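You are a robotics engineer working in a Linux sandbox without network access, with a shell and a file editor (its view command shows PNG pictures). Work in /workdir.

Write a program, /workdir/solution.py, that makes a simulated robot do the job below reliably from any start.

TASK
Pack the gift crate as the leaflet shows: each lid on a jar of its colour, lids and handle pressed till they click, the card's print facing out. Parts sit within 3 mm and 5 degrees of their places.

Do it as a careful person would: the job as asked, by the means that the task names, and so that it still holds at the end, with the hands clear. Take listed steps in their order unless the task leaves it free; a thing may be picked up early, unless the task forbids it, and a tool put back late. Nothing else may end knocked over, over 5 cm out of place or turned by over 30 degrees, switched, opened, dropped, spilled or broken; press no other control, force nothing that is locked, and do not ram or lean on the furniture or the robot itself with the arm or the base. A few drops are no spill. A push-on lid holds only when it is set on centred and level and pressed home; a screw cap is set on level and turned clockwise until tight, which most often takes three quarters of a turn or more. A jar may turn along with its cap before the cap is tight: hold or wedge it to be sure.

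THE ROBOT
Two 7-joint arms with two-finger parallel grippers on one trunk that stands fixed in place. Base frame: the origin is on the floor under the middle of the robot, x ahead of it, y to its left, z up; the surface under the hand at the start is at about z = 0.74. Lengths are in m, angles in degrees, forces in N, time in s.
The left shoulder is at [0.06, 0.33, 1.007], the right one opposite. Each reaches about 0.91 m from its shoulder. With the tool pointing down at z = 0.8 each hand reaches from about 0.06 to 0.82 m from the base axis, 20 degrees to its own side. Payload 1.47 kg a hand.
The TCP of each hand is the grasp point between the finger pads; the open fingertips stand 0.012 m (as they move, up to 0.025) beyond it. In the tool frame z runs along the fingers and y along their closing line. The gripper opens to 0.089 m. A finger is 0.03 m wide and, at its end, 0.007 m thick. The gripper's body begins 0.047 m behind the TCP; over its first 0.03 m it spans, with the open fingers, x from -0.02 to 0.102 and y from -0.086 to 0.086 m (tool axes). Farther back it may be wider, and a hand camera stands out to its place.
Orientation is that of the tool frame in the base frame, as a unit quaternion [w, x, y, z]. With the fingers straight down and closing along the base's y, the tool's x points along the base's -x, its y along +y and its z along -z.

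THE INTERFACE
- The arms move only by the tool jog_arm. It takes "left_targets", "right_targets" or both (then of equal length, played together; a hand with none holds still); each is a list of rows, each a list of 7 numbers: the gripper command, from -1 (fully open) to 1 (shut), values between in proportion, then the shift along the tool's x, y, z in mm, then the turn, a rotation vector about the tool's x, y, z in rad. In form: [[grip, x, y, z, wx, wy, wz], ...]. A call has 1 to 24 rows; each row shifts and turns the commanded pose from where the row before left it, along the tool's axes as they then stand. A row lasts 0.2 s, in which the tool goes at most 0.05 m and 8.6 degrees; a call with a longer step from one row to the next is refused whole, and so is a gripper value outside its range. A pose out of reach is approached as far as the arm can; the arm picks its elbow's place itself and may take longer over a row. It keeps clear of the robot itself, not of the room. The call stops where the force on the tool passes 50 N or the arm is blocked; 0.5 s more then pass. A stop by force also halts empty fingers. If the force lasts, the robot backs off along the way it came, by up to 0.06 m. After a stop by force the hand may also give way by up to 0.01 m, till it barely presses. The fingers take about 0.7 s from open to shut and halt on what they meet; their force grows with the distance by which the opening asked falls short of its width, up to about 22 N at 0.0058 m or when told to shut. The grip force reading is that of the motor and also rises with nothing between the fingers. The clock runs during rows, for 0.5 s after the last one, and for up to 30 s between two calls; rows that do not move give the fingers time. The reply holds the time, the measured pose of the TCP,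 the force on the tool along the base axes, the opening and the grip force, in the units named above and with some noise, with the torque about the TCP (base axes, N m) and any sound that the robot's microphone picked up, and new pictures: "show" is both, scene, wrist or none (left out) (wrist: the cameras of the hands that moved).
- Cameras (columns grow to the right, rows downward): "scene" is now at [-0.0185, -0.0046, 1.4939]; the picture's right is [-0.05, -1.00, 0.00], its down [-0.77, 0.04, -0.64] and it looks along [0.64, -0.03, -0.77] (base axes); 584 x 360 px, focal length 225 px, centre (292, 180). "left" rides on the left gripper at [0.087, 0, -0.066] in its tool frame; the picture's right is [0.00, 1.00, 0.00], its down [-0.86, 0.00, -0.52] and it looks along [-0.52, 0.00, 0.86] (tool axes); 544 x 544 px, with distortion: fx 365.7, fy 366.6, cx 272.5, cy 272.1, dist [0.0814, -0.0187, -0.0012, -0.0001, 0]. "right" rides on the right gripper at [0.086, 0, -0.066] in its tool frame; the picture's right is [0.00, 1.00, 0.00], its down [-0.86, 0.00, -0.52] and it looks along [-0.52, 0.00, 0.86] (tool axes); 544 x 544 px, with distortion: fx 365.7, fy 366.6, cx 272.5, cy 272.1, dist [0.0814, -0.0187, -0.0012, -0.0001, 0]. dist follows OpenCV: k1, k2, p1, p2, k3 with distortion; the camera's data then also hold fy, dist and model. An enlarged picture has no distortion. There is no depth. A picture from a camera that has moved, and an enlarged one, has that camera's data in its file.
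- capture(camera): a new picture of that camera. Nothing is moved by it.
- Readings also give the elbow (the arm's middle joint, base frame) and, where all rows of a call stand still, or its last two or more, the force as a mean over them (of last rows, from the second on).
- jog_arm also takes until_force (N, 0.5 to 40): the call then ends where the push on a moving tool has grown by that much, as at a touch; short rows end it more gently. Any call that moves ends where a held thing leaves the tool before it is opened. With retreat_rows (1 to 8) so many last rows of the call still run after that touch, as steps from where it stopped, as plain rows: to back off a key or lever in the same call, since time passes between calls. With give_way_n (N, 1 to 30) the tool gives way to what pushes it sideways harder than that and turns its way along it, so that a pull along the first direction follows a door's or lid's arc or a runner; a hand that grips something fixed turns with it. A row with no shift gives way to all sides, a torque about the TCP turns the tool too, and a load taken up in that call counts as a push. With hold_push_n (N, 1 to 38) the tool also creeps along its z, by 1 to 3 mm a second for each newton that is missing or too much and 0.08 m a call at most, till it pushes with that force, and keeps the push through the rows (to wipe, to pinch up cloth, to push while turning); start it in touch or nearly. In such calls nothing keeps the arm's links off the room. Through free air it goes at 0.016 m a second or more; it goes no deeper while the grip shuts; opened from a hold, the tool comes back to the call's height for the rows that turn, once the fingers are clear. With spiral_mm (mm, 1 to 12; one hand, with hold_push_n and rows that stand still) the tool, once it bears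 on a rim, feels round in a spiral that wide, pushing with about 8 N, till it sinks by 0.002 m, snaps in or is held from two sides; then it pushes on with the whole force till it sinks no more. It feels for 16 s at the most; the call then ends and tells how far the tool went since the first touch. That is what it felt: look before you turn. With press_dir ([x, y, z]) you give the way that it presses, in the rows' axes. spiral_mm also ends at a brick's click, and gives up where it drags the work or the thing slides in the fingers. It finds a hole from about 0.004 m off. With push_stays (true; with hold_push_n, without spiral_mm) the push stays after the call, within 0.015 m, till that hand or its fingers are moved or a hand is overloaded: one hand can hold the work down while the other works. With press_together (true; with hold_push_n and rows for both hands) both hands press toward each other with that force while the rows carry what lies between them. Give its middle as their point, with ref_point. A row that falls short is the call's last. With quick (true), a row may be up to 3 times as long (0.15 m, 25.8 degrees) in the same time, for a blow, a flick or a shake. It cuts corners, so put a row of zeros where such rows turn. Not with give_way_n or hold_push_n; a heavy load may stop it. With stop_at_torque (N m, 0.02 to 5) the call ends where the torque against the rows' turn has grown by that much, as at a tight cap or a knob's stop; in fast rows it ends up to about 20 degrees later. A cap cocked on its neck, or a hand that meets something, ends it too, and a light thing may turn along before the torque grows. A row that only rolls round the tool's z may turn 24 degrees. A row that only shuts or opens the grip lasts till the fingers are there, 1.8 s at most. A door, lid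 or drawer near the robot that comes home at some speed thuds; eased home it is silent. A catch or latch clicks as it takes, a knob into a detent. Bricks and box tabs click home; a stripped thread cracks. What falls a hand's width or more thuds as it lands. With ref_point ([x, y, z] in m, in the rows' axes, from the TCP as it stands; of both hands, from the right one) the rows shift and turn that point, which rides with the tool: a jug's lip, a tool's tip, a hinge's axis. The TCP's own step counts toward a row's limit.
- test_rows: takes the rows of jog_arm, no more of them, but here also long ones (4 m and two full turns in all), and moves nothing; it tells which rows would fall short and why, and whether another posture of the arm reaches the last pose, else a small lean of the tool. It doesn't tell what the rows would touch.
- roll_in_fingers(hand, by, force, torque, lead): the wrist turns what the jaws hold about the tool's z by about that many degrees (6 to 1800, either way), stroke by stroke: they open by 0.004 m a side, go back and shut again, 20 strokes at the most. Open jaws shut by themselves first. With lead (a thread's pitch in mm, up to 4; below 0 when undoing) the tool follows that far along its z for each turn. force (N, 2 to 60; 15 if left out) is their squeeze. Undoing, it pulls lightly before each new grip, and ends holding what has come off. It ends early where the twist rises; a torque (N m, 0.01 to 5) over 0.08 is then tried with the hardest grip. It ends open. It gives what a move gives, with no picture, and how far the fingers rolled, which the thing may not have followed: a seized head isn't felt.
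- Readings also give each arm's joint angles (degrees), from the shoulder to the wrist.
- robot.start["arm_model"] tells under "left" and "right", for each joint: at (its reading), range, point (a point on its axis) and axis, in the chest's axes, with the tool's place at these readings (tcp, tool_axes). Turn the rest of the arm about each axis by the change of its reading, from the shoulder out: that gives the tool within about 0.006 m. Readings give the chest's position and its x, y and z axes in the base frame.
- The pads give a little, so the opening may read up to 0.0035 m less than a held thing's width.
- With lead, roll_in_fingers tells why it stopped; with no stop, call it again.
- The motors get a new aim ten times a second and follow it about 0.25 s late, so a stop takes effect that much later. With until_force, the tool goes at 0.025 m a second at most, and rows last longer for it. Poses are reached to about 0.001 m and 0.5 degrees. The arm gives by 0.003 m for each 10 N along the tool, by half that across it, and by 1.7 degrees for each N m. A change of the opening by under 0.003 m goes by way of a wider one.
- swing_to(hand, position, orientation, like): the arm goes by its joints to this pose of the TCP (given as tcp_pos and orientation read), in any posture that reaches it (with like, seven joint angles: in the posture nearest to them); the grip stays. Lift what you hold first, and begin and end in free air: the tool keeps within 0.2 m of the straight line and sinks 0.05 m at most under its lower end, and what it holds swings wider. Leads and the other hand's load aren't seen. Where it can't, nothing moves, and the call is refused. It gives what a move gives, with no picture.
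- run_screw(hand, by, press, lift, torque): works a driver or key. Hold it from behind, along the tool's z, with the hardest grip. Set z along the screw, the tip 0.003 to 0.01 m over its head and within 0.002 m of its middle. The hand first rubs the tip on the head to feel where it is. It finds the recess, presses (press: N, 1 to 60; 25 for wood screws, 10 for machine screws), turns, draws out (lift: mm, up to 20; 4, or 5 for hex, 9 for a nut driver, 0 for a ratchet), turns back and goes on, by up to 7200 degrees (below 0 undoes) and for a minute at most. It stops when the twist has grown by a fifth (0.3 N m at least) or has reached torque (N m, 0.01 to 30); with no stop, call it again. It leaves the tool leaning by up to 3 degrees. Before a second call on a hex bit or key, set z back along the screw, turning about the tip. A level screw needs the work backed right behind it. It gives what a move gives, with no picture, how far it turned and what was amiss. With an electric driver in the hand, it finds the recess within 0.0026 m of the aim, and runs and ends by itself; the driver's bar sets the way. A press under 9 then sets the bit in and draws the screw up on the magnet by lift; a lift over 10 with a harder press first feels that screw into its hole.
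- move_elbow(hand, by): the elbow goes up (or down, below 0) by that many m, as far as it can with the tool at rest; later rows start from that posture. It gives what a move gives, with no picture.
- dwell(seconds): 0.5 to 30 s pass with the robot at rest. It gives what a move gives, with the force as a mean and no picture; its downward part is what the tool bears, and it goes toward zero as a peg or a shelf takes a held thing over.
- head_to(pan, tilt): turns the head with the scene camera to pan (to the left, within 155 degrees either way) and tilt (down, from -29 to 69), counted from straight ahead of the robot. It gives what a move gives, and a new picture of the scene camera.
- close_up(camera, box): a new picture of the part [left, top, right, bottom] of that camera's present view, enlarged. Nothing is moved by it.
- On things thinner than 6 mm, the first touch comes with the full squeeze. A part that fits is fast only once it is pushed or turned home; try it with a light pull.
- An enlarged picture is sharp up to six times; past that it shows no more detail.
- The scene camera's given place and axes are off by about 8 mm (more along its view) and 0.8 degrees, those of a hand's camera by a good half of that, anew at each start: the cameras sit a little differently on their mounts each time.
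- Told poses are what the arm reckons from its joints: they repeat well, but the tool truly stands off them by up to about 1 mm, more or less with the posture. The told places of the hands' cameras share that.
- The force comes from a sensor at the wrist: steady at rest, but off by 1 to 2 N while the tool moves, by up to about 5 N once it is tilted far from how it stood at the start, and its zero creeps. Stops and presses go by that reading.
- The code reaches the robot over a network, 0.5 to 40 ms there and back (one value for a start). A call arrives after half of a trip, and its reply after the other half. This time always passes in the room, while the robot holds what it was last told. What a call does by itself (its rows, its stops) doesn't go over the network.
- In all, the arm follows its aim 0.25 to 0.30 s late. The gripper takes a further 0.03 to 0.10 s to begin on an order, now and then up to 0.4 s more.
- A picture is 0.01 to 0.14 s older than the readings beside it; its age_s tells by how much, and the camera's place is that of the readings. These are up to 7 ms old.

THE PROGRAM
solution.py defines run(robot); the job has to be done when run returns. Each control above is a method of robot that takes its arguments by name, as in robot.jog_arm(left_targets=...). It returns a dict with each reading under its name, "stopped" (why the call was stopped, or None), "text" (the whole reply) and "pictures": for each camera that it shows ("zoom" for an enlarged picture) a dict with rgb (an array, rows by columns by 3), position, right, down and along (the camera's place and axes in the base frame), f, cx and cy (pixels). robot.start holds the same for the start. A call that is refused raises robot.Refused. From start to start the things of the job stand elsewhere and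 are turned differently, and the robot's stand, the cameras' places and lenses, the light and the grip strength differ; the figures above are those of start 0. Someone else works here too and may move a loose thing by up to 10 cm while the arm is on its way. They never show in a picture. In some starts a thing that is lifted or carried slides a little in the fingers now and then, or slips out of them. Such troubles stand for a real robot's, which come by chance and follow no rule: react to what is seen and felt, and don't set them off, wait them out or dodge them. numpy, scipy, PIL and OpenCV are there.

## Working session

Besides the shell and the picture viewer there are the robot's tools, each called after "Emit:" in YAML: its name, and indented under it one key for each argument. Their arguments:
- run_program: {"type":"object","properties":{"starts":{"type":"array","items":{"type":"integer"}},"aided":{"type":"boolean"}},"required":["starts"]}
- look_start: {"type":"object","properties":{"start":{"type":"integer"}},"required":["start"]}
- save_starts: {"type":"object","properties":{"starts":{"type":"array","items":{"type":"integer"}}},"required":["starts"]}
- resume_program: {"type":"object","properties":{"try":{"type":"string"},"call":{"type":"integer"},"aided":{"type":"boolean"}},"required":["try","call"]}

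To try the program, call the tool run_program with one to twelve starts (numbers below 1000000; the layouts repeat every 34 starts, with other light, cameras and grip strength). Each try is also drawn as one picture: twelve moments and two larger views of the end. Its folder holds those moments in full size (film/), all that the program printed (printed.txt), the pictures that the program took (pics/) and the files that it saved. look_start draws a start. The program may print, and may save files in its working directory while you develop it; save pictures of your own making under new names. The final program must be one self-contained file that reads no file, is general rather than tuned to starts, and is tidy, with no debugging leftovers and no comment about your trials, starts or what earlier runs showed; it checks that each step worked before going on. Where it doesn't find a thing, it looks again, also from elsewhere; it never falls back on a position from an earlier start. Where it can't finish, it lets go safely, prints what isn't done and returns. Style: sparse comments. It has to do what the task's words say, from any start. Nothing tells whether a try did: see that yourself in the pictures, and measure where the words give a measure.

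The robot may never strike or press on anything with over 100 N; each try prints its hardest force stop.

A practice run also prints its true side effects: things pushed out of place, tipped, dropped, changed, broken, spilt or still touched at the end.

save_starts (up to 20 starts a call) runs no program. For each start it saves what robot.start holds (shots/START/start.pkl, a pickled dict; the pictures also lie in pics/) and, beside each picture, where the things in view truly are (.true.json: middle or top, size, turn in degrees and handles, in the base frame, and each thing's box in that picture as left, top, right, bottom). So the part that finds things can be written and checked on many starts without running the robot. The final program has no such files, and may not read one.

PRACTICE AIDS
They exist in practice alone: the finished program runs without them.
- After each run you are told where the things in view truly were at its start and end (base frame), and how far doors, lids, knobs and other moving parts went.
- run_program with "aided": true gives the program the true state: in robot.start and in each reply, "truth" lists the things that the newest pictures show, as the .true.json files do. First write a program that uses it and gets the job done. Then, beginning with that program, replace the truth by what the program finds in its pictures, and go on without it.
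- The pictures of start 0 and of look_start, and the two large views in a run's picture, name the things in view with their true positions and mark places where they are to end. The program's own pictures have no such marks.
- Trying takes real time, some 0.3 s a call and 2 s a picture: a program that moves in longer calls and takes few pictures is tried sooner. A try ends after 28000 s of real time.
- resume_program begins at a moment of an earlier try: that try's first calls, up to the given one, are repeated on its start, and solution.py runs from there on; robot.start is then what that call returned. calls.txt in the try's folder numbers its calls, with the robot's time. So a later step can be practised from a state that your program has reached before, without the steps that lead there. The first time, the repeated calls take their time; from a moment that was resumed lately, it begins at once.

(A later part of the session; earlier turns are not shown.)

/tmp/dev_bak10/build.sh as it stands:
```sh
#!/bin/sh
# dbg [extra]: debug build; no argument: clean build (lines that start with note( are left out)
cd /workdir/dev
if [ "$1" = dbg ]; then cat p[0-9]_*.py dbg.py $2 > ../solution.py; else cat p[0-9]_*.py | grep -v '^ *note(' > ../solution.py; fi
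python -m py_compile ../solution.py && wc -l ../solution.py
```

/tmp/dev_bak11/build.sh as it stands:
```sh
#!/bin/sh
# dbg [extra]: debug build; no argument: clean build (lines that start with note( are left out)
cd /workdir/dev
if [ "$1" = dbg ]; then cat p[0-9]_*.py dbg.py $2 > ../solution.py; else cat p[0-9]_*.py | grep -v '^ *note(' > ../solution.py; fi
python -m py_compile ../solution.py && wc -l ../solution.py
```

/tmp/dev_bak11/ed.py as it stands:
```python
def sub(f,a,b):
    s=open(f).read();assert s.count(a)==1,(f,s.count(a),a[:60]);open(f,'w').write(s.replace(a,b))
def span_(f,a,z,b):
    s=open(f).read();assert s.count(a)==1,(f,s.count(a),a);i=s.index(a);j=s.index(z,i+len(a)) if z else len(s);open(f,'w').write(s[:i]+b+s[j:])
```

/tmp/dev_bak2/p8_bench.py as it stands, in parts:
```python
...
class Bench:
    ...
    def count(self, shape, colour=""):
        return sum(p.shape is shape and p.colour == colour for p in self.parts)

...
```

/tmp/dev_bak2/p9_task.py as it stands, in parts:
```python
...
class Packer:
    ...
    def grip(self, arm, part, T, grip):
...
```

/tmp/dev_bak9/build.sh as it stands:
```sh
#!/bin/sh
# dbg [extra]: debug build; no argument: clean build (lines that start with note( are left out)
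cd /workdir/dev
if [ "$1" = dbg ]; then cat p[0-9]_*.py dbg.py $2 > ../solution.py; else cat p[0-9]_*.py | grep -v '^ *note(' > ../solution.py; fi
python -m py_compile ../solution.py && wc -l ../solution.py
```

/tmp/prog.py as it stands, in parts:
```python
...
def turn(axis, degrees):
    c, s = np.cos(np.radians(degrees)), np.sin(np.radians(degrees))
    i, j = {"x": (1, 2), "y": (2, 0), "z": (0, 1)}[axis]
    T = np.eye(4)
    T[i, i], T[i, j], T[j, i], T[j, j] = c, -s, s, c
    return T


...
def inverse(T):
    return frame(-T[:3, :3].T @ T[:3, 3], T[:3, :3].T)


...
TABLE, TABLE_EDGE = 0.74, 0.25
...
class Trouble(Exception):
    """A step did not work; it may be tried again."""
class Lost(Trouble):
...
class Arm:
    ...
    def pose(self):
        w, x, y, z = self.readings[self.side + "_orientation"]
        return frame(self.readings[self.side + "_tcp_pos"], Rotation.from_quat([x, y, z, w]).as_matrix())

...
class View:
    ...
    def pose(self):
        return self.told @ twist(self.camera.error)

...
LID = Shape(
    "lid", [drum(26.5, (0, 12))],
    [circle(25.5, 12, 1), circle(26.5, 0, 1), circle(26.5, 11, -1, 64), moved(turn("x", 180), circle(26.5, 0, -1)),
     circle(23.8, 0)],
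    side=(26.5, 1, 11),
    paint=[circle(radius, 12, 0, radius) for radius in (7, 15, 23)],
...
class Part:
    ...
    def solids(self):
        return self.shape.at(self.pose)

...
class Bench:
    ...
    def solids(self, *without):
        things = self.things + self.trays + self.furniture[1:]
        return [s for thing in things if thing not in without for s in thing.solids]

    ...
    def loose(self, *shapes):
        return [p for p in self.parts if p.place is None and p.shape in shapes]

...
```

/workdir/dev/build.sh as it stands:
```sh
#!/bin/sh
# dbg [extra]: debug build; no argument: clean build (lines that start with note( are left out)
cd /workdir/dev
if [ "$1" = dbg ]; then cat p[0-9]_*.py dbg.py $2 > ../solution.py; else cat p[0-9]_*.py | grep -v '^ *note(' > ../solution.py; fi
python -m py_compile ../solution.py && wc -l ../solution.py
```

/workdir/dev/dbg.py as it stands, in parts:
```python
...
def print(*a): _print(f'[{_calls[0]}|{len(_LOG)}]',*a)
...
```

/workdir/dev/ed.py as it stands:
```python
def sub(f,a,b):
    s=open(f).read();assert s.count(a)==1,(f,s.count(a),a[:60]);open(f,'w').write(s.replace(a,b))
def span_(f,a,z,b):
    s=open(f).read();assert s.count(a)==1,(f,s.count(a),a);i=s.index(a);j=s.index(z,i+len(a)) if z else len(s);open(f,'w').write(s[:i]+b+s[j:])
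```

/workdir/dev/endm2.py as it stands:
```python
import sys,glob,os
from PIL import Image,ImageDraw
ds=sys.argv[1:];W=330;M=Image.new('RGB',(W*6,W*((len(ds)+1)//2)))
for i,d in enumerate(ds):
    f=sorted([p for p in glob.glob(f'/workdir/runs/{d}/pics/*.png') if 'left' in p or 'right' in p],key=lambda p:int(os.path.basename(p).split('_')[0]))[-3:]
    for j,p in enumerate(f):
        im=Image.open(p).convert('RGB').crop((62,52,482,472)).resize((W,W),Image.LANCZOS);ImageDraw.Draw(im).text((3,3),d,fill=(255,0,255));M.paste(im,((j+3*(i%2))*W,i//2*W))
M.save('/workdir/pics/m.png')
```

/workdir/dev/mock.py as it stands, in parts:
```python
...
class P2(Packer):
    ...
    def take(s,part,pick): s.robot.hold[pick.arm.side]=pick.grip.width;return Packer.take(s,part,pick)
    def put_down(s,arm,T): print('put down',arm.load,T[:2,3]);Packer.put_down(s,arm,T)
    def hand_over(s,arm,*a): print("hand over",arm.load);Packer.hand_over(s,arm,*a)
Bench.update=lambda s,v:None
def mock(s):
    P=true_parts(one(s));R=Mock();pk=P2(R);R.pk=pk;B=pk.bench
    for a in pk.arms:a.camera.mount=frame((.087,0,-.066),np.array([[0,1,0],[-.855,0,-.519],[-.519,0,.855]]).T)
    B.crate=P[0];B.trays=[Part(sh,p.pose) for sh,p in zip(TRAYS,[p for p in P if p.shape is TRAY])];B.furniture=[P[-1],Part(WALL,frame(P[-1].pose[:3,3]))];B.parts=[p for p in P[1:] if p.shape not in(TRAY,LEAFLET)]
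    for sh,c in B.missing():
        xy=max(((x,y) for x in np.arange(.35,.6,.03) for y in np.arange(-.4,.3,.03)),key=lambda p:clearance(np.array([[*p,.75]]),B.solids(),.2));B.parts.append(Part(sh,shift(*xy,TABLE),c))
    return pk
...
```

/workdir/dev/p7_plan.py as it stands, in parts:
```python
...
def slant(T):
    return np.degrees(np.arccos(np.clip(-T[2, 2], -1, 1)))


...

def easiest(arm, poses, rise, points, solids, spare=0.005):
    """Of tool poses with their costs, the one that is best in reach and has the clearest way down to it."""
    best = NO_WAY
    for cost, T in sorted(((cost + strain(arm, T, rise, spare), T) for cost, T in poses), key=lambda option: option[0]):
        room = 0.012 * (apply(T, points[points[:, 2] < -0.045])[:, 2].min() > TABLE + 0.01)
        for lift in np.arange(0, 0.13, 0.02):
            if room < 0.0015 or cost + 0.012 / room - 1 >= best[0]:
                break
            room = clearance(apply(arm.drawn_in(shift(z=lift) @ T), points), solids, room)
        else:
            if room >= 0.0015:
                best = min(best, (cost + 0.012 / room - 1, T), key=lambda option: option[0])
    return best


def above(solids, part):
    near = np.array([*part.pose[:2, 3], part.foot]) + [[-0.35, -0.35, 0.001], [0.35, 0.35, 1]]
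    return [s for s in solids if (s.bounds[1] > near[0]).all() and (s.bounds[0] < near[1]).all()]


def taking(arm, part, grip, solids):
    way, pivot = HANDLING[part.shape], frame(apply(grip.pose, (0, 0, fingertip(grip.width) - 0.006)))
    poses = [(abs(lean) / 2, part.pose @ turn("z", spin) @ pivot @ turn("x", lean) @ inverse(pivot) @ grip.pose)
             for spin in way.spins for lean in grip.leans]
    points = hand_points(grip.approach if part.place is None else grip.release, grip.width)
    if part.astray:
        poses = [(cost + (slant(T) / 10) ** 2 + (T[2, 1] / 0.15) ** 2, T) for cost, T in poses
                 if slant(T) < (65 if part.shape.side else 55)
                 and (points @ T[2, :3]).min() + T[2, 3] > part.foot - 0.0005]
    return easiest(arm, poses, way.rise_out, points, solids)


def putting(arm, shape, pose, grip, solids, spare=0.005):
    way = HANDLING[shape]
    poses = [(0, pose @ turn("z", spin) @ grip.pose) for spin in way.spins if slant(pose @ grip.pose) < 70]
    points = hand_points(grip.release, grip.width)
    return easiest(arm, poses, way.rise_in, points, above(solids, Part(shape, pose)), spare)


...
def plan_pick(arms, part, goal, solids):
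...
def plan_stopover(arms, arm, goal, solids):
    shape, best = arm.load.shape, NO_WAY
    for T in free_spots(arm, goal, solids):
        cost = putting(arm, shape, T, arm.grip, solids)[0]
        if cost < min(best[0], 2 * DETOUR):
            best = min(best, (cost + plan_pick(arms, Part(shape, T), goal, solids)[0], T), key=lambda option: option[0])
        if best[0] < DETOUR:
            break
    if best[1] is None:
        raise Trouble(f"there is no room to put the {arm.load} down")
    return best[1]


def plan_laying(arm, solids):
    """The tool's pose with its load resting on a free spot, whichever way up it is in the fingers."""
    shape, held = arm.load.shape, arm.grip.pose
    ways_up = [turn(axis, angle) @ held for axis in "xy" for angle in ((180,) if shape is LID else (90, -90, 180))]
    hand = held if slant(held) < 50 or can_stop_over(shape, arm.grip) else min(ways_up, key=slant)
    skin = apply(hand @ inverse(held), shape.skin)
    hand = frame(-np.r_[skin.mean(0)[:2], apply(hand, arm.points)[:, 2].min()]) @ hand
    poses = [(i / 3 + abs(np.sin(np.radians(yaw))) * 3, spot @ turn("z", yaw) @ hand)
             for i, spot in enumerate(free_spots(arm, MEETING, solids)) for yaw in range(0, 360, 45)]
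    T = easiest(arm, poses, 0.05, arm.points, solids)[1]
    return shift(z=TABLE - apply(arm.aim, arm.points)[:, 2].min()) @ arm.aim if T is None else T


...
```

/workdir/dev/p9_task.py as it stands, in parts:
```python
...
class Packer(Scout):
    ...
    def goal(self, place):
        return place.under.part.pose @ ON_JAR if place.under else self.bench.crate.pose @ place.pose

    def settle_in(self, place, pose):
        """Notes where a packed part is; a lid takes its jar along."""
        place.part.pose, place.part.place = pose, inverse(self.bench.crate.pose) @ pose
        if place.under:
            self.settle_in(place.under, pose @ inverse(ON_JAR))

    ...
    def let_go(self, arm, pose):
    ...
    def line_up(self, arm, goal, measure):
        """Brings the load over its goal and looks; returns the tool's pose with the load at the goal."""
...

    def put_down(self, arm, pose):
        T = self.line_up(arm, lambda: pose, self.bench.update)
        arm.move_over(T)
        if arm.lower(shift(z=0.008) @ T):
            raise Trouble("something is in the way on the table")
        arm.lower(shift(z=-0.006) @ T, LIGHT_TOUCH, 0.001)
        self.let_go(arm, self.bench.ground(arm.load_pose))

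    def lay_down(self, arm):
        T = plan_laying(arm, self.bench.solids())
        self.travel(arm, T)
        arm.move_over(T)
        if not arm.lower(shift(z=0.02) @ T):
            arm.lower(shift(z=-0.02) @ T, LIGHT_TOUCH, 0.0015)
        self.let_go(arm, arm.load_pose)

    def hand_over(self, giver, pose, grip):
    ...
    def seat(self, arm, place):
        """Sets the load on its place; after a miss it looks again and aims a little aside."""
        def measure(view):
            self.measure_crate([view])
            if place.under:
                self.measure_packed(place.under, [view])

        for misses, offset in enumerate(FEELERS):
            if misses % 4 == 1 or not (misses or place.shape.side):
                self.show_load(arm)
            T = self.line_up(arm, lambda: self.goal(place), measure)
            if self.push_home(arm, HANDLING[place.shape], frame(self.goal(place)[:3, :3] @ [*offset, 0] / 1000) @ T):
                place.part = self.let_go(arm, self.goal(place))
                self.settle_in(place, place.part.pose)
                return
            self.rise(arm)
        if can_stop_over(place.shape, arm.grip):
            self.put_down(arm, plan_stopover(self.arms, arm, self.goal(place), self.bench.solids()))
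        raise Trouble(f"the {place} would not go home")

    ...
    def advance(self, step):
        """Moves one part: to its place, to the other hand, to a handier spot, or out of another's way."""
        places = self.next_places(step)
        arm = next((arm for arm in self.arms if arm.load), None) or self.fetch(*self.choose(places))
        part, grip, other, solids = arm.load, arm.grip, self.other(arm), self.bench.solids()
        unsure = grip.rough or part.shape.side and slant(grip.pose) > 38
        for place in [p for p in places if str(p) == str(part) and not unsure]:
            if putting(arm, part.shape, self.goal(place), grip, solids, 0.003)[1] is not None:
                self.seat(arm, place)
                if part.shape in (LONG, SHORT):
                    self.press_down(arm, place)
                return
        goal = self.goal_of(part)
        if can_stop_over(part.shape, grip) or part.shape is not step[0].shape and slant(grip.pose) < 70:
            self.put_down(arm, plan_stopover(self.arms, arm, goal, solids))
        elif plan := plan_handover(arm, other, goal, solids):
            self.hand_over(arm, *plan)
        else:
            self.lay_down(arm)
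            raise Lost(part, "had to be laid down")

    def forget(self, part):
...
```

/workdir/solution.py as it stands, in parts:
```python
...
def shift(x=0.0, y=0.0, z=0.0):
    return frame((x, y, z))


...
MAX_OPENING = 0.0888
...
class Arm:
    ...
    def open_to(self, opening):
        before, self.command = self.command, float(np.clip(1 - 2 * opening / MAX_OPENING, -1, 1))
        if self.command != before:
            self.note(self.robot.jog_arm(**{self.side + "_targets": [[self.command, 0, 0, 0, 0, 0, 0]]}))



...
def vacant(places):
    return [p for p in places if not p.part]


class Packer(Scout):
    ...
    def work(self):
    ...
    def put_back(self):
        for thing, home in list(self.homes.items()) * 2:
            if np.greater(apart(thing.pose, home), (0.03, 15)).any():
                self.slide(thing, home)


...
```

```bash
cd /workdir/dev; cp -r /workdir/dev /tmp/dev_bak12; cat > _e.py <<'E'
from ed import *
sub('p7_plan.py','def easiest(arm, poses, rise, points, solids, spare=0.005):','def easiest(arm, poses, rise, points, solids, spare=0.005, floor=TABLE + 0.01):')
sub('p7_plan.py','[:, 2].min() > TABLE + 0.01)','[:, 2].min() > floor)')
sub('p7_plan.py','    return easiest(arm, poses, way.rise_out, points, solids)','    return easiest(arm, poses, way.rise_out, points, solids, floor=min(part.foot, TABLE + 0.01) + 0.01)')
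sub('p7_plan.py','above(solids, Part(shape, pose)), spare)','above(solids, Part(shape, pose)), spare, TABLE + 0.003)')
sub('p7_plan.py','''    if best[1] is None:
        raise Trouble(f"there is no room to put the {arm.load} down")
    return best[1]''','''    return best[1]''')
sub('p7_plan.py','T = easiest(arm, poses, 0.05, arm.points, solids)[1]','T = easiest(arm, poses, 0.05, arm.points, solids, floor=TABLE - 0.001)[1]')
sub('p9_task.py','''    def put_down(self, arm, pose):
        T = self.line_up(arm, lambda: pose, self.bench.update)
''','''    def put_down(self, arm, goal):
        """Sets the load upright on a free spot from which it can be taken on to its goal."""
        spot = plan_stopover(self.arms, arm, goal, self.bench.solids())
        if spot is None:
            raise Lost(self.lay_down(arm), "had to be laid down")
        T = self.line_up(arm, lambda: spot, self.bench.update)
''')
sub('p9_task.py','''        self.let_go(arm, arm.load_pose)
''','''        return self.let_go(arm, arm.load_pose)
''')
sub('p9_task.py','self.put_down(arm, plan_stopover(self.arms, arm, self.goal(place), self.bench.solids()))','self.put_down(arm, self.goal(place))')
sub('p9_task.py','self.put_down(arm, plan_stopover(self.arms, arm, goal, solids))','self.put_down(arm, goal)')
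sub('p9_task.py','''            self.lay_down(arm)
            raise Lost(part, "had to be laid down")
''','''            raise Lost(self.lay_down(arm), "had to be laid down")
''')
E
python _e.py && cat > t67.py <<'E'
from mock2 import *
pk=mock(32);B=pk.bench
for pl in pk.places[:9]:
    p=next(p for p in B.loose(pl.shape) if p.colour==pl.colour);pl.part=p;p.tray=None;pk.settle_in(pl,B.crate.pose@pl.pose)
part=min(B.loose(LID),key=lambda p:np.linalg.norm(p.pose[:2,3]-(.552,-.269)));goal=pk.goal(pk.steps[3][1])
c,pick=plan_pick(pk.arms,part,goal,B.solids(part));print(round(c,1),round(slant(pick.pose)))
a=pick.arm;B.parts.remove(part);a.load=part;pk.robot.w[a.side]=.0525;a.readings[a.side+'_width']=.0525
for d in (0,-1,-2,-3,-4,-6,-10):
    a.grip=replace(pick.grip,pose=pick.grip.pose@turn('y',d));sp=plan_stopover(pk.arms,a,goal,B.solids());T=plan_laying(a,B.solids());P=T@inverse(a.grip.pose)
    print(d,None if sp is None else sp[:2,3],'laying at',P[:3,3],'tilt',round(180-slant(P),1))
E
timeout 280 python t67.py
```

```text
43.8 42
0 [ 0.3165 -0.16  ] laying at [ 0.3165 -0.16    0.74  ] tilt 0.0
-1 [ 0.3165 -0.16  ] laying at [ 0.3165 -0.16    0.74  ] tilt 0.0
-2 [ 0.3165 -0.16  ] laying at [ 0.3165 -0.16    0.74  ] tilt 0.0
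-3 [ 0.3165 -0.16  ] laying at [ 0.3165 -0.16    0.74  ] tilt 0.0
-4 [ 0.3165 -0.16  ] laying at [ 0.3165 -0.16    0.74  ] tilt 0.0
-6 None laying at [ 0.3165 -0.16    0.7407] tilt 0.0
-10 None laying at [ 0.3165 -0.16    0.7485] tilt 0.0
```

```bash
cd /workdir/dev; cat > t68.py <<'E'
from mock2 import *
import io,contextlib
rng=np.random.default_rng(int(sys.argv[1]))
def noisy(s,arm,*a,**k):
    g=arm.grip
    if not hasattr(g,'_n'):
        pads=shift(z=.012);arm.grip=replace(g,pose=g.pose@pads@shift(rng.normal()*.001,0,rng.normal()*.0007)@turn('y',rng.normal()*1.3)@inverse(pads));arm.grip._n=1
P2.measure_load=noisy
def look(s,arm,wide=True):
    if wide and not arm.load: arm.open_to(MAX_OPENING)
    if arm.load: noisy(s,arm)
    return type('V',(),{'shows':lambda s,p:np.ones(len(p),bool)})()
P2.look=look
D=P2.drag
def drag(s,arm,T,o,m,f): s.robot.hold[arm.side]=.018;D(s,arm,T,o,m,f)
P2.drag=drag
for s in map(int,sys.argv[2:]):
    pk=mock(s);out=io.StringIO();t=time.time()
    with contextlib.redirect_stdout(out):
        try: pk.work();pk.put_back();ok=not vacant(pk.places)
        except Exception as e: ok=False;print('Trying END',repr(e)[:100])
    o=out.getvalue();print(s,ok,'handovers',o.count('hand over'),'stopovers',o.count('put down'),[l for l in o.splitlines() if 'Trying' in l][:3],round(time.time()-t),flush=True)
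E
./build.sh; awk 'length>120' ../solution.py | wc -l; cp ../solution.py /tmp/solution_v038.py; timeout 250 python t68.py 0 32; (nice -n 19 python t68.py 1 24 25 26 27 28 29 30 31 33 32 20 21 22 23 12 14 15 16 17 18 19 0 1 2 3 > /tmp/noisy.txt 2>&1 &)
```

```text
2350 ../solution.py
0
32 True handovers 0 stopovers 1 [] 53
```

Emit:
run_program:
  starts: [32,202,320,321,322,323,324,325,326,327,328,329]
  aided: false

```text
start 32: the program ran to its end; ended at 1969 s after 1207 calls; force stops 0; side effects: none; picture: runs/039_start32/film.png
truly, at the start (base frame, m): gift crate middle [0.687, 0.034, 0.764], turned 77.0 degrees; long divider middle [0.783, 0.351, 0.766], turned -86.0 degrees; short divider middle [0.71, 0.345, 0.766], turned 4.0 degrees; short divider middle [0.746, 0.348, 0.766], turned 4.0 degrees; chilli jar middle [0.65, 0.341, 0.786], turned 74.0 degrees; chilli jar middle [0.434, 0.034, 0.782], turned -102.0 degrees; celery jar middle [0.454, 0.404, 0.782], turned 159.0 degrees; celery jar middle [0.571, 0.311, 0.786], turned -99.0 degrees; cheese jar middle [0.586, 0.42, 0.786], turned -101.0 degrees; cheese jar middle [0.435, 0.169, 0.782], turned -31.0 degrees; gift card middle [0.782, -0.204, 0.774], turned -90.0 degrees; red lid middle [0.552, -0.269, 0.75], turned 165.0 degrees; red lid middle [0.684, -0.163, 0.75], turned 54.0 degrees; green lid middle [0.421, -0.228, 0.746], turned -104.0 degrees; green lid middle [0.631, -0.259, 0.75], turned 70.0 degrees; yellow lid middle [0.505, -0.062, 0.746], turned -52.0 degrees
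truly, at the end (base frame, m): gift crate middle [0.688, 0.032, 0.764], turned 78.0 degrees; long divider middle [0.684, 0.033, 0.767], turned -102.0 degrees; short divider middle [0.691, 0.065, 0.767], turned 78.0 degrees; short divider middle [0.677, 0.002, 0.767], turned 77.0 degrees; chilli jar middle [0.64, -0.023, 0.789], turned 62.0 degrees; chilli jar middle [0.702, -0.037, 0.789], turned -172.0 degrees; celery jar middle [0.716, 0.026, 0.789], turned 131.0 degrees; celery jar middle [0.653, 0.041, 0.789], turned -133.0 degrees; cheese jar middle [0.729, 0.089, 0.789], turned -136.0 degrees; cheese jar middle [0.667, 0.103, 0.789], turned -37.0 degrees; gift card middle [0.754, 0.019, 0.78], turned 78.0 degrees; red lid middle [0.64, -0.023, 0.829], turned 167.0 degrees; red lid middle [0.702, -0.037, 0.829], turned 26.0 degrees; green lid middle [0.716, 0.026, 0.829], turned -48.0 degrees; green lid middle [0.653, 0.041, 0.829], turned 133.0 degrees; yellow lid middle [0.729, 0.089, 0.829], turned -35.0 degrees
Trying again: the red jar is not where it was.
Trying again: the handle cannot be brought to its place.
Trying again: the handle had to be laid down.
Trying again: the handle slipped out of the fingers.
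The crate is packed.

start 202: the program ran to its end; ended at 1631 s after 1016 calls; force stops 0; side effects: none; picture: runs/039_start202/film.png
truly, at the start (base frame, m): gift crate middle [0.687, 0.033, 0.764], turned 77.0 degrees; long divider middle [0.783, 0.351, 0.766], turned -86.0 degrees; short divider middle [0.71, 0.345, 0.766], turned 4.0 degrees; short divider middle [0.747, 0.348, 0.766], turned 4.0 degrees; chilli jar middle [0.65, 0.34, 0.786], turned 74.0 degrees; chilli jar middle [0.434, 0.034, 0.782], turned -102.0 degrees; celery jar middle [0.454, 0.404, 0.782], turned 159.0 degrees; celery jar middle [0.571, 0.31, 0.786], turned -99.0 degrees; cheese jar middle [0.587, 0.42, 0.786], turned -101.0 degrees; cheese jar middle [0.435, 0.169, 0.782], turned -32.0 degrees; gift card middle [0.782, -0.204, 0.774], turned -90.0 degrees; red lid middle [0.552, -0.269, 0.75], turned 165.0 degrees; red lid middle [0.684, -0.163, 0.75], turned 54.0 degrees; green lid middle [0.42, -0.229, 0.746], turned -104.0 degrees; green lid middle [0.631, -0.259, 0.75], turned 70.0 degrees; yellow lid middle [0.505, -0.063, 0.746], turned -52.0 degrees
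truly, at the end (base frame, m): gift crate middle [0.688, 0.032, 0.764], turned 77.0 degrees; long divider middle [0.684, 0.033, 0.767], turned -103.0 degrees; short divider middle [0.691, 0.065, 0.767], turned 77.0 degrees; short divider middle [0.677, 0.002, 0.767], turned 77.0 degrees; chilli jar middle [0.64, -0.022, 0.789], turned 69.0 degrees; chilli jar middle [0.701, -0.036, 0.789], turned -167.0 degrees; celery jar middle [0.653, 0.039, 0.789], turned 108.0 degrees; celery jar middle [0.716, 0.026, 0.789], turned -97.0 degrees; cheese jar middle [0.729, 0.088, 0.789], turned -137.0 degrees; cheese jar middle [0.668, 0.102, 0.789], turned -37.0 degrees; gift card middle [0.754, 0.019, 0.78], turned 77.0 degrees; red lid middle [0.64, -0.022, 0.829], turned -171.0 degrees; red lid middle [0.701, -0.036, 0.829], turned 19.0 degrees; green lid middle [0.716, 0.026, 0.829], turned -48.0 degrees; green lid middle [0.653, 0.039, 0.829], turned 117.0 degrees; yellow lid middle [0.729, 0.088, 0.829], turned -35.0 degrees
Trying again: the green jar is not where it was.
Trying again: the red lid cannot be brought to its place.
Trying again: the red lid had to be laid down.
The crate is packed.

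start 320: the program ran to its end; ended at 1373 s after 837 calls; force stops 0; side effects: none; picture: runs/039_start320/film.png
truly, at the start (base frame, m): gift crate middle [0.7, -0.155, 0.764], turned -1.0 degrees; long divider middle [0.778, 0.17, 0.766], turned -90.0 degrees; short divider middle [0.704, 0.17, 0.766], turned 0.0 degrees; short divider middle [0.741, 0.17, 0.766], turned 0.0 degrees; chilli jar middle [0.645, 0.077, 0.786], turned 16.0 degrees; chilli jar middle [0.659, -0.022, 0.782], turned 41.0 degrees; celery jar middle [0.895, 0.197, 0.782], turned 0.0 degrees; celery jar middle [0.455, 0.005, 0.782], turned -164.0 degrees; cheese jar middle [0.468, 0.18, 0.782], turned -171.0 degrees; cheese jar middle [0.585, 0.211, 0.786], turned 115.0 degrees; gift card middle [0.787, -0.354, 0.774], turned -91.0 degrees; red lid middle [0.401, -0.357, 0.746], turned 110.0 degrees; red lid middle [0.673, -0.303, 0.75], turned -46.0 degrees; green lid middle [0.515, -0.194, 0.746], turned 116.0 degrees; green lid middle [0.565, -0.307, 0.75], turned 32.0 degrees; yellow lid middle [0.831, -0.435, 0.746], turned -94.0 degrees
truly, at the end (base frame, m): gift crate middle [0.7, -0.154, 0.764], turned -1.0 degrees; long divider middle [0.7, -0.15, 0.767], turned -1.0 degrees; short divider middle [0.668, -0.149, 0.767], turned -1.0 degrees; short divider middle [0.732, -0.15, 0.767], turned -1.0 degrees; chilli jar middle [0.637, -0.116, 0.789], turned -83.0 degrees; chilli jar middle [0.635, -0.18, 0.789], turned -20.0 degrees; celery jar middle [0.701, -0.118, 0.789], turned -38.0 degrees; celery jar middle [0.701, -0.183, 0.789], turned 157.0 degrees; cheese jar middle [0.765, -0.183, 0.789], turned 99.0 degrees; cheese jar middle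 [0.765, -0.12, 0.789], turned 117.0 degrees; gift card middle [0.699, -0.221, 0.78], turned -1.0 degrees; red lid middle [0.635, -0.18, 0.829], turned 131.0 degrees; red lid middle [0.637, -0.116, 0.829], turned -12.0 degrees; green lid middle [0.701, -0.183, 0.829], turned 85.0 degrees; green lid middle [0.701, -0.118, 0.829], turned 39.0 degrees; yellow lid middle [0.765, -0.12, 0.829], turned -42.0 degrees
The crate is packed.

start 321: the program ran to its end; ended at 1307 s after 837 calls; force stops 0; side effects: none; picture: runs/039_start321/film.png
truly, at the start (base frame, m): gift crate middle [0.579, 0.058, 0.764], turned -90.0 degrees; long divider middle [0.728, 0.32, 0.766], turned -90.0 degrees; short divider middle [0.654, 0.32, 0.766], turned 0.0 degrees; short divider middle [0.691, 0.32, 0.766], turned 0.0 degrees; chilli jar middle [0.453, 0.067, 0.782], turned 26.0 degrees; chilli jar middle [0.325, 0.229, 0.782], turned -138.0 degrees; celery jar middle [0.512, 0.4, 0.786], turned -90.0 degrees; celery jar middle [0.534, 0.24, 0.786], turned -103.0 degrees; cheese jar middle [0.84, 0.33, 0.782], turned -114.0 degrees; cheese jar middle [0.605, 0.328, 0.786], turned 179.0 degrees; gift card middle [0.732, -0.204, 0.774], turned -90.0 degrees; red lid middle [0.831, -0.22, 0.746], turned -5.0 degrees; red lid middle [0.325, -0.203, 0.746], turned -111.0 degrees; green lid middle [0.72, 0.0, 0.746], turned 54.0 degrees; green lid middle [0.414, -0.054, 0.746], turned 75.0 degrees; yellow lid middle [0.549, -0.169, 0.75], turned -111.0 degrees
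truly, at the end (base frame, m): gift crate middle [0.581, 0.058, 0.764], turned -89.0 degrees; long divider middle [0.585, 0.057, 0.767], turned -89.0 degrees; short divider middle [0.585, 0.089, 0.767], turned -89.0 degrees; short divider middle [0.586, 0.025, 0.767], turned 91.0 degrees; chilli jar middle [0.553, 0.122, 0.789], turned 34.0 degrees; chilli jar middle [0.616, 0.122, 0.789], turned -176.0 degrees; celery jar middle [0.554, 0.057, 0.789], turned -112.0 degrees; celery jar middle [0.618, 0.058, 0.789], turned -170.0 degrees; cheese jar middle [0.554, -0.007, 0.789], turned -143.0 degrees; cheese jar middle [0.619, -0.006, 0.789], turned 150.0 degrees; gift card middle [0.514, 0.058, 0.78], turned -90.0 degrees; red lid middle [0.553, 0.122, 0.829], turned 64.0 degrees; red lid middle [0.616, 0.122, 0.829], turned -36.0 degrees; green lid middle [0.554, 0.057, 0.829], turned 39.0 degrees; green lid middle [0.618, 0.058, 0.829], turned 68.0 degrees; yellow lid middle [0.619, -0.006, 0.829], turned -133.0 degrees
The crate is packed.

start 322: the program ran to its end; ended at 1544 s after 990 calls; force stops 0; side effects: none; picture: runs/039_start322/film.png
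truly, at the start (base frame, m): gift crate middle [0.636, 0.002, 0.764], turned -91.0 degrees; long divider middle [0.767, 0.304, 0.766], turned -91.0 degrees; short divider middle [0.693, 0.305, 0.766], turned -1.0 degrees; short divider middle [0.73, 0.305, 0.766], turned -1.0 degrees; chilli jar middle [0.454, 0.04, 0.782], turned 92.0 degrees; chilli jar middle [0.908, 0.265, 0.782], turned -132.0 degrees; celery jar middle [0.552, 0.387, 0.786], turned -91.0 degrees; celery jar middle [0.771, 0.0, 0.782], turned 49.0 degrees; cheese jar middle [0.571, 0.305, 0.786], turned -53.0 degrees; cheese jar middle [0.611, 0.221, 0.786], turned 69.0 degrees; gift card middle [0.782, -0.254, 0.774], turned -90.0 degrees; red lid middle [0.639, -0.471, 0.746], turned 96.0 degrees; red lid middle [0.584, -0.22, 0.75], turned -13.0 degrees; green lid middle [0.463, -0.161, 0.746], turned -82.0 degrees; green lid middle [0.899, -0.29, 0.746], turned -28.0 degrees; yellow lid middle [0.409, -0.304, 0.746], turned -164.0 degrees
truly, at the end (base frame, m): gift crate middle [0.636, 0.001, 0.764], turned -90.0 degrees; long divider middle [0.64, 0.001, 0.767], turned -91.0 degrees; short divider middle [0.64, 0.033, 0.767], turned -90.0 degrees; short divider middle [0.639, -0.031, 0.767], turned 90.0 degrees; chilli jar middle [0.671, 0.065, 0.789], turned 69.0 degrees; chilli jar middle [0.609, 0.066, 0.789], turned -169.0 degrees; celery jar middle [0.672, -0.001, 0.789], turned -128.0 degrees; celery jar middle [0.608, 0.001, 0.789], turned 34.0 degrees; cheese jar middle [0.607, -0.064, 0.789], turned -54.0 degrees; cheese jar middle [0.671, -0.064, 0.789], turned 23.0 degrees; gift card middle [0.568, 0.002, 0.78], turned -90.0 degrees; red lid middle [0.609, 0.066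, 0.829], turned 177.0 degrees; red lid middle [0.671, 0.065, 0.829], turned -30.0 degrees; green lid middle [0.672, -0.001, 0.829], turned -82.0 degrees; green lid middle [0.608, 0.001, 0.829], turned 1.0 degrees; yellow lid middle [0.671, -0.064, 0.829], turned 172.0 degrees
Trying again: the yellow lid would not go home.
The crate is packed.

start 323: the program ran to its end; ended at 1367 s after 878 calls; force stops 0; side effects: none; picture: runs/039_start323/film.png
truly, at the start (base frame, m): gift crate middle [0.485, -0.109, 0.764], turned 169.0 degrees; long divider middle [0.789, 0.179, 0.766], turned -90.0 degrees; short divider middle [0.715, 0.179, 0.766], turned 0.0 degrees; short divider middle [0.752, 0.179, 0.766], turned 0.0 degrees; chilli jar middle [0.443, 0.273, 0.782], turned 123.0 degrees; chilli jar middle [0.373, 0.135, 0.782], turned -105.0 degrees; celery jar middle [0.573, 0.259, 0.786], turned -90.0 degrees; celery jar middle [0.726, -0.178, 0.782], turned 17.0 degrees; cheese jar middle [0.723, 0.004, 0.782], turned 106.0 degrees; cheese jar middle [0.645, 0.126, 0.786], turned -17.0 degrees; gift card middle [0.782, -0.354, 0.774], turned -90.0 degrees; red lid middle [0.696, -0.388, 0.75], turned 124.0 degrees; red lid middle [0.726, -0.079, 0.746], turned 97.0 degrees; green lid middle [0.706, -0.577, 0.746], turned 65.0 degrees; green lid middle [0.914, -0.411, 0.746], turned -66.0 degrees; yellow lid middle [0.409, -0.311, 0.746], turned 88.0 degrees
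truly, at the end (base frame, m): gift crate middle [0.485, -0.109, 0.764], turned 169.0 degrees; long divider middle [0.485, -0.113, 0.767], turned -11.0 degrees; short divider middle [0.516, -0.119, 0.767], turned -11.0 degrees; short divider middle [0.453, -0.107, 0.767], turned -11.0 degrees; chilli jar middle [0.553, -0.094, 0.789], turned 97.0 degrees; chilli jar middle [0.541, -0.157, 0.789], turned -145.0 degrees; celery jar middle [0.478, -0.145, 0.789], turned -78.0 degrees; celery jar middle [0.491, -0.082, 0.789], turned -23.0 degrees; cheese jar middle [0.427, -0.07, 0.789], turned 73.0 degrees; cheese jar middle [0.416, -0.134, 0.789], turned 25.0 degrees; gift card middle [0.499, -0.044, 0.78], turned 169.0 degrees; red lid middle [0.541, -0.157, 0.829], turned 106.0 degrees; red lid middle [0.553, -0.094, 0.829], turned -3.0 degrees; green lid middle [0.478, -0.145, 0.829], turned 99.0 degrees; green lid middle [0.491, -0.082, 0.829], turned 95.0 degrees; yellow lid middle [0.416, -0.134, 0.829], turned 55.0 degrees
The crate is packed.

start 324: the program ran to its end; ended at 1356 s after 861 calls; force stops 0; side effects: none; picture: runs/039_start324/film.png
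truly, at the start (base frame, m): gift crate middle [0.672, -0.121, 0.764], turned -98.0 degrees; long divider middle [0.789, 0.164, 0.766], turned -92.0 degrees; short divider middle [0.715, 0.167, 0.766], turned -2.0 degrees; short divider middle [0.752, 0.166, 0.766], turned -2.0 degrees; chilli jar middle [0.659, 0.127, 0.786], turned -131.0 degrees; chilli jar middle [0.449, 0.007, 0.782], turned -150.0 degrees; celery jar middle [0.576, 0.253, 0.786], turned -92.0 degrees; celery jar middle [0.391, 0.21, 0.782], turned -3.0 degrees; cheese jar middle [0.658, 0.25, 0.786], turned 28.0 degrees; cheese jar middle [0.576, 0.123, 0.786], turned 83.0 degrees; gift card middle [0.782, -0.354, 0.774], turned -90.0 degrees; red lid middle [0.378, -0.319, 0.746], turned -164.0 degrees; red lid middle [0.839, -0.412, 0.746], turned 174.0 degrees; green lid middle [0.572, -0.407, 0.75], turned -20.0 degrees; green lid middle [0.686, -0.413, 0.75], turned 176.0 degrees; yellow lid middle [0.7, -0.575, 0.746], turned 164.0 degrees
truly, at the end (base frame, m): gift crate middle [0.67, -0.124, 0.764], turned -97.0 degrees; long divider middle [0.674, -0.124, 0.767], turned -97.0 degrees; short divider middle [0.677, -0.092, 0.767], turned 83.0 degrees; short divider middle [0.67, -0.156, 0.767], turned 83.0 degrees; chilli jar middle [0.65, -0.056, 0.789], turned -153.0 degrees; chilli jar middle [0.714, -0.065, 0.789], turned 165.0 degrees; celery jar middle [0.642, -0.12, 0.789], turned -84.0 degrees; celery jar middle [0.705, -0.129, 0.789], turned -33.0 degrees; cheese jar middle [0.634, -0.184, 0.789], turned 27.0 degrees; cheese jar middle [0.697, -0.192, 0.789], turned 54.0 degrees; gift card middle [0.603, -0.115, 0.78], turned -98.0 degrees; red lid middle [0.714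, -0.065, 0.829], turned -141.0 degrees; red lid middle [0.65, -0.056, 0.829], turned -140.0 degrees; green lid middle [0.642, -0.12, 0.829], turned -36.0 degrees; green lid middle [0.705, -0.129, 0.829], turned -154.0 degrees; yellow lid middle [0.697, -0.192, 0.829], turned 171.0 degrees
The crate is packed.

start 325: the program ran to its end; ended at 1349 s after 842 calls; force stops 0; side effects: none; picture: runs/039_start325/film.png
truly, at the start (base frame, m): gift crate middle [0.647, -0.093, 0.764], turned -88.0 degrees; long divider middle [0.778, 0.17, 0.766], turned -90.0 degrees; short divider middle [0.704, 0.17, 0.766], turned 0.0 degrees; short divider middle [0.741, 0.17, 0.766], turned 0.0 degrees; chilli jar middle [0.66, 0.105, 0.786], turned -87.0 degrees; chilli jar middle [0.42, 0.116, 0.782], turned -151.0 degrees; celery jar middle [0.562, 0.25, 0.786], turned -90.0 degrees; celery jar middle [0.359, 0.231, 0.782], turned -90.0 degrees; cheese jar middle [0.556, 0.169, 0.786], turned -82.0 degrees; cheese jar middle [0.519, -0.046, 0.782], turned 154.0 degrees; gift card middle [0.786, -0.343, 0.774], turned -88.0 degrees; red lid middle [0.373, -0.338, 0.746], turned 9.0 degrees; red lid middle [0.773, -0.099, 0.746], turned -100.0 degrees; green lid middle [0.648, -0.333, 0.75], turned -31.0 degrees; green lid middle [0.709, -0.418, 0.75], turned 1.0 degrees; yellow lid middle [0.502, -0.135, 0.746], turned -151.0 degrees
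truly, at the end (base frame, m): gift crate middle [0.645, -0.095, 0.764], turned -88.0 degrees; long divider middle [0.649, -0.095, 0.767], turned -88.0 degrees; short divider middle [0.65, -0.127, 0.767], turned 92.0 degrees; short divider middle [0.648, -0.063, 0.767], turned 93.0 degrees; chilli jar middle [0.615, -0.032, 0.789], turned -105.0 degrees; chilli jar middle [0.678, -0.029, 0.789], turned -145.0 degrees; celery jar middle [0.616, -0.097, 0.789], turned -73.0 degrees; celery jar middle [0.681, -0.093, 0.789], turned -130.0 degrees; cheese jar middle [0.62, -0.16, 0.789], turned -132.0 degrees; cheese jar middle [0.683, -0.157, 0.789], turned 134.0 degrees; gift card middle [0.578, -0.097, 0.78], turned -88.0 degrees; red lid middle [0.678, -0.029, 0.829], turned 34.0 degrees; red lid middle [0.615, -0.032, 0.829], turned -90.0 degrees; green lid middle [0.681, -0.093, 0.829], turned -14.0 degrees; green lid middle [0.616, -0.097, 0.829], turned -34.0 degrees; yellow lid middle [0.62, -0.16, 0.829], turned -164.0 degrees
Trying again: the red jar is not where it was.
The crate is packed.

start 326: the program ran to its end; ended at 1348 s after 864 calls; force stops 0; side effects: none; picture: runs/039_start326/film.png
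truly, at the start (base frame, m): gift crate middle [0.59, -0.11, 0.764], turned -90.0 degrees; long divider middle [0.738, 0.208, 0.766], turned -87.0 degrees; short divider middle [0.664, 0.205, 0.766], turned 3.0 degrees; short divider middle [0.701, 0.206, 0.766], turned 3.0 degrees; chilli jar middle [0.851, 0.193, 0.782], turned 170.0 degrees; chilli jar middle [0.33, 0.146, 0.782], turned -161.0 degrees; celery jar middle [0.518, 0.277, 0.786], turned -87.0 degrees; celery jar middle [0.438, -0.046, 0.782], turned 97.0 degrees; cheese jar middle [0.6, 0.281, 0.786], turned 33.0 degrees; cheese jar middle [0.728, -0.015, 0.782], turned -15.0 degrees; gift card middle [0.732, -0.354, 0.774], turned -90.0 degrees; red lid middle [0.379, -0.291, 0.746], turned 135.0 degrees; red lid middle [0.674, -0.312, 0.75], turned -90.0 degrees; green lid middle [0.517, -0.42, 0.75], turned 178.0 degrees; green lid middle [0.789, -0.401, 0.746], turned -162.0 degrees; yellow lid middle [0.463, -0.195, 0.746], turned 67.0 degrees
truly, at the end (base frame, m): gift crate middle [0.591, -0.112, 0.764], turned -90.0 degrees; long divider middle [0.596, -0.112, 0.767], turned -90.0 degrees; short divider middle [0.595, -0.143, 0.767], turned 90.0 degrees; short divider middle [0.595, -0.08, 0.767], turned 90.0 degrees; chilli jar middle [0.563, -0.047, 0.789], turned 132.0 degrees; chilli jar middle [0.627, -0.048, 0.789], turned 161.0 degrees; celery jar middle [0.564, -0.113, 0.789], turned -65.0 degrees; celery jar middle [0.628, -0.112, 0.789], turned 157.0 degrees; cheese jar middle [0.564, -0.175, 0.789], turned 41.0 degrees; cheese jar middle [0.628, -0.177, 0.789], turned -67.0 degrees; gift card middle [0.524, -0.111, 0.78], turned -90.0 degrees; red lid middle [0.627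, -0.048, 0.829], turned 151.0 degrees; red lid middle [0.563, -0.047, 0.829], turned -68.0 degrees; green lid middle [0.564, -0.113, 0.829], turned 133.0 degrees; green lid middle [0.628, -0.112, 0.829], turned -117.0 degrees; yellow lid middle [0.564, -0.175, 0.829], turned 53.0 degrees
The crate is packed.

start 327: the program ran to its end; ended at 1347 s after 856 calls; force stops 0; side effects: none; picture: runs/039_start327/film.png
truly, at the start (base frame, m): gift crate middle [0.589, -0.066, 0.764], turned -89.0 degrees; long divider middle [0.728, 0.22, 0.766], turned -90.0 degrees; short divider middle [0.654, 0.22, 0.766], turned 0.0 degrees; short divider middle [0.691, 0.22, 0.766], turned 0.0 degrees; chilli jar middle [0.733, -0.01, 0.782], turned 154.0 degrees; chilli jar middle [0.805, 0.276, 0.782], turned -55.0 degrees; celery jar middle [0.36, 0.337, 0.782], turned 57.0 degrees; celery jar middle [0.404, -0.105, 0.782], turned 154.0 degrees; cheese jar middle [0.54, 0.31, 0.786], turned 96.0 degrees; cheese jar middle [0.39, 0.173, 0.782], turned 24.0 degrees; gift card middle [0.734, -0.302, 0.774], turned -90.0 degrees; red lid middle [0.396, -0.237, 0.746], turned -90.0 degrees; red lid middle [0.731, -0.127, 0.746], turned 99.0 degrees; green lid middle [0.607, -0.263, 0.75], turned -92.0 degrees; green lid middle [0.826, -0.35, 0.746], turned 15.0 degrees; yellow lid middle [0.504, -0.518, 0.746], turned -5.0 degrees
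truly, at the end (base frame, m): gift crate middle [0.589, -0.066, 0.764], turned -89.0 degrees; long divider middle [0.593, -0.066, 0.767], turned -89.0 degrees; short divider middle [0.594, -0.097, 0.767], turned 91.0 degrees; short divider middle [0.592, -0.034, 0.767], turned -89.0 degrees; chilli jar middle [0.561, -0.001, 0.789], turned 140.0 degrees; chilli jar middle [0.624, 0.0, 0.789], turned -129.0 degrees; celery jar middle [0.562, -0.067, 0.789], turned 51.0 degrees; celery jar middle [0.626, -0.065, 0.789], turned 140.0 degrees; cheese jar middle [0.563, -0.13, 0.789], turned 133.0 degrees; cheese jar middle [0.627, -0.129, 0.789], turned -21.0 degrees; gift card middle [0.522, -0.066, 0.78], turned -89.0 degrees; red lid middle [0.624, 0.0, 0.829], turned -8.0 degrees; red lid middle [0.561, -0.001, 0.829], turned 85.0 degrees; green lid middle [0.626, -0.065, 0.829], turned -98.0 degrees; green lid middle [0.562, -0.067, 0.829], turned 136.0 degrees; yellow lid middle [0.563, -0.13, 0.829], turned 11.0 degrees
Trying again: the handle slipped out of the fingers.
The crate is packed.

start 328: the program ran to its end; ended at 1270 s after 833 calls; force stops 0; side effects: none; picture: runs/039_start328/film.png
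truly, at the start (base frame, m): gift crate middle [0.592, -0.072, 0.764], turned 88.0 degrees; long divider middle [0.728, 0.22, 0.766], turned -90.0 degrees; short divider middle [0.654, 0.22, 0.766], turned 0.0 degrees; short divider middle [0.691, 0.22, 0.766], turned 0.0 degrees; chilli jar middle [0.859, 0.236, 0.782], turned 137.0 degrees; chilli jar middle [0.311, 0.136, 0.782], turned 179.0 degrees; celery jar middle [0.512, 0.3, 0.786], turned -90.0 degrees; celery jar middle [0.444, -0.095, 0.782], turned -119.0 degrees; cheese jar middle [0.425, 0.114, 0.782], turned -17.0 degrees; cheese jar middle [0.512, 0.22, 0.786], turned -50.0 degrees; gift card middle [0.742, -0.32, 0.774], turned -91.0 degrees; red lid middle [0.688, -0.351, 0.75], turned -166.0 degrees; red lid middle [0.721, -0.13, 0.746], turned -83.0 degrees; green lid middle [0.578, -0.376, 0.75], turned 166.0 degrees; green lid middle [0.39, -0.318, 0.746], turned 14.0 degrees; yellow lid middle [0.4, 0.01, 0.746], turned -78.0 degrees
truly, at the end (base frame, m): gift crate middle [0.593, -0.074, 0.764], turned 88.0 degrees; long divider middle [0.589, -0.073, 0.767], turned -92.0 degrees; short divider middle [0.588, -0.105, 0.767], turned 88.0 degrees; short divider middle [0.59, -0.041, 0.767], turned 88.0 degrees; chilli jar middle [0.555, -0.137, 0.789], turned 105.0 degrees; chilli jar middle [0.62, -0.138, 0.789], turned 132.0 degrees; celery jar middle [0.557, -0.072, 0.789], turned -99.0 degrees; celery jar middle [0.621, -0.074, 0.789], turned -127.0 degrees; cheese jar middle [0.623, -0.011, 0.789], turned -56.0 degrees; cheese jar middle [0.56, -0.009, 0.789], turned -74.0 degrees; gift card middle [0.66, -0.076, 0.78], turned 88.0 degrees; red lid middle [0.62, -0.138, 0.829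], turned -153.0 degrees; red lid middle [0.555, -0.137, 0.829], turned -77.0 degrees; green lid middle [0.557, -0.072, 0.829], turned 126.0 degrees; green lid middle [0.621, -0.074, 0.829], turned 27.0 degrees; yellow lid middle [0.56, -0.009, 0.829], turned -95.0 degrees
The crate is packed.

start 329: the program ran to its end; ended at 1474 s after 865 calls; force stops 0; side effects: none; picture: runs/039_start329/film.png
truly, at the start (base frame, m): gift crate middle [0.622, 0.051, 0.764], turned 170.0 degrees; long divider middle [0.728, 0.32, 0.766], turned -90.0 degrees; short divider middle [0.654, 0.32, 0.766], turned 0.0 degrees; short divider middle [0.691, 0.32, 0.766], turned 0.0 degrees; chilli jar middle [0.594, 0.32, 0.786], turned 70.0 degrees; chilli jar middle [0.41, 0.272, 0.782], turned 157.0 degrees; celery jar middle [0.512, 0.4, 0.786], turned -90.0 degrees; celery jar middle [0.594, 0.24, 0.786], turned 110.0 degrees; cheese jar middle [0.883, 0.373, 0.782], turned 46.0 degrees; cheese jar middle [0.428, 0.133, 0.782], turned 75.0 degrees; gift card middle [0.732, -0.204, 0.774], turned -90.0 degrees; red lid middle [0.633, -0.395, 0.746], turned 79.0 degrees; red lid middle [0.513, -0.262, 0.75], turned 37.0 degrees; green lid middle [0.638, -0.148, 0.75], turned -15.0 degrees; green lid middle [0.869, -0.257, 0.746], turned -17.0 degrees; yellow lid middle [0.437, 0.03, 0.746], turned 9.0 degrees
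truly, at the end (base frame, m): gift crate middle [0.624, 0.05, 0.764], turned 170.0 degrees; long divider middle [0.623, 0.046, 0.767], turned -10.0 degrees; short divider middle [0.592, 0.052, 0.767], turned -10.0 degrees; short divider middle [0.655, 0.041, 0.767], turned 170.0 degrees; chilli jar middle [0.693, 0.067, 0.789], turned 31.0 degrees; chilli jar middle [0.682, 0.004, 0.789], turned 162.0 degrees; celery jar middle [0.619, 0.015, 0.789], turned -86.0 degrees; celery jar middle [0.63, 0.078, 0.789], turned 78.0 degrees; cheese jar middle [0.567, 0.089, 0.789], turned -9.0 degrees; cheese jar middle [0.555, 0.025, 0.789], turned 96.0 degrees; gift card middle [0.636, 0.116, 0.78], turned 170.0 degrees; red lid middle [0.682, 0.004, 0.829], turned 106.0 degrees; red lid middle [0.693, 0.067, 0.829], turned 103.0 degrees; green lid middle [0.619, 0.015, 0.829], turned -46.0 degrees; green lid middle [0.63, 0.078, 0.829], turned 3.0 degrees; yellow lid middle [0.555, 0.025, 0.829], turned -1.0 degrees
Trying again: the green lid is not where it was.
The crate is packed.
```

```bash
cd /workdir; cmp solution.py /tmp/solution_v038.py && echo same; cat /tmp/noisy.txt | tail -20; pkill -f t68.py; python dev/endm2.py 039_start32 039_start202 039_start32{0,1,2,3,4,5,6,7,8,9}; ls -la pics/m.png; ls runs | tail -15
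```

```text
same
29 True handovers 0 stopovers 0 [] 71
30 True handovers 0 stopovers 1 [] 103
31 True handovers 0 stopovers 0 [] 107
33 True handovers 0 stopovers 0 [] 75
32 True handovers 0 stopovers 1 [] 92
20 True handovers 0 stopovers 0 [] 95
21 True handovers 0 stopovers 0 [] 76
22 True handovers 0 stopovers 0 [] 70
23 True handovers 1 stopovers 0 [] 171
12 True handovers 1 stopovers 0 [] 154
14 True handovers 1 stopovers 1 [] 141
15 True handovers 0 stopovers 0 [] 52
16 True handovers 0 stopovers 1 [] 52
17 True handovers 0 stopovers 1 [] 66
18 True handovers 0 stopovers 0 [] 46
19 True handovers 0 stopovers 0 [] 51
0 True handovers 0 stopovers 0 [] 49
1 True handovers 0 stopovers 0 [] 41
2 True handovers 0 stopovers 0 [] 48
3 True handovers 0 stopovers 0 [] 50
-rw-r--r-- 1 agent agent 5516849 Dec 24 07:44 pics/m.png
037_start318
037_start319
037_start32
039_start202
039_start32
039_start320
039_start321
039_start322
039_start323
039_start324
039_start325
039_start326
039_start327
039_start328
039_start329
```

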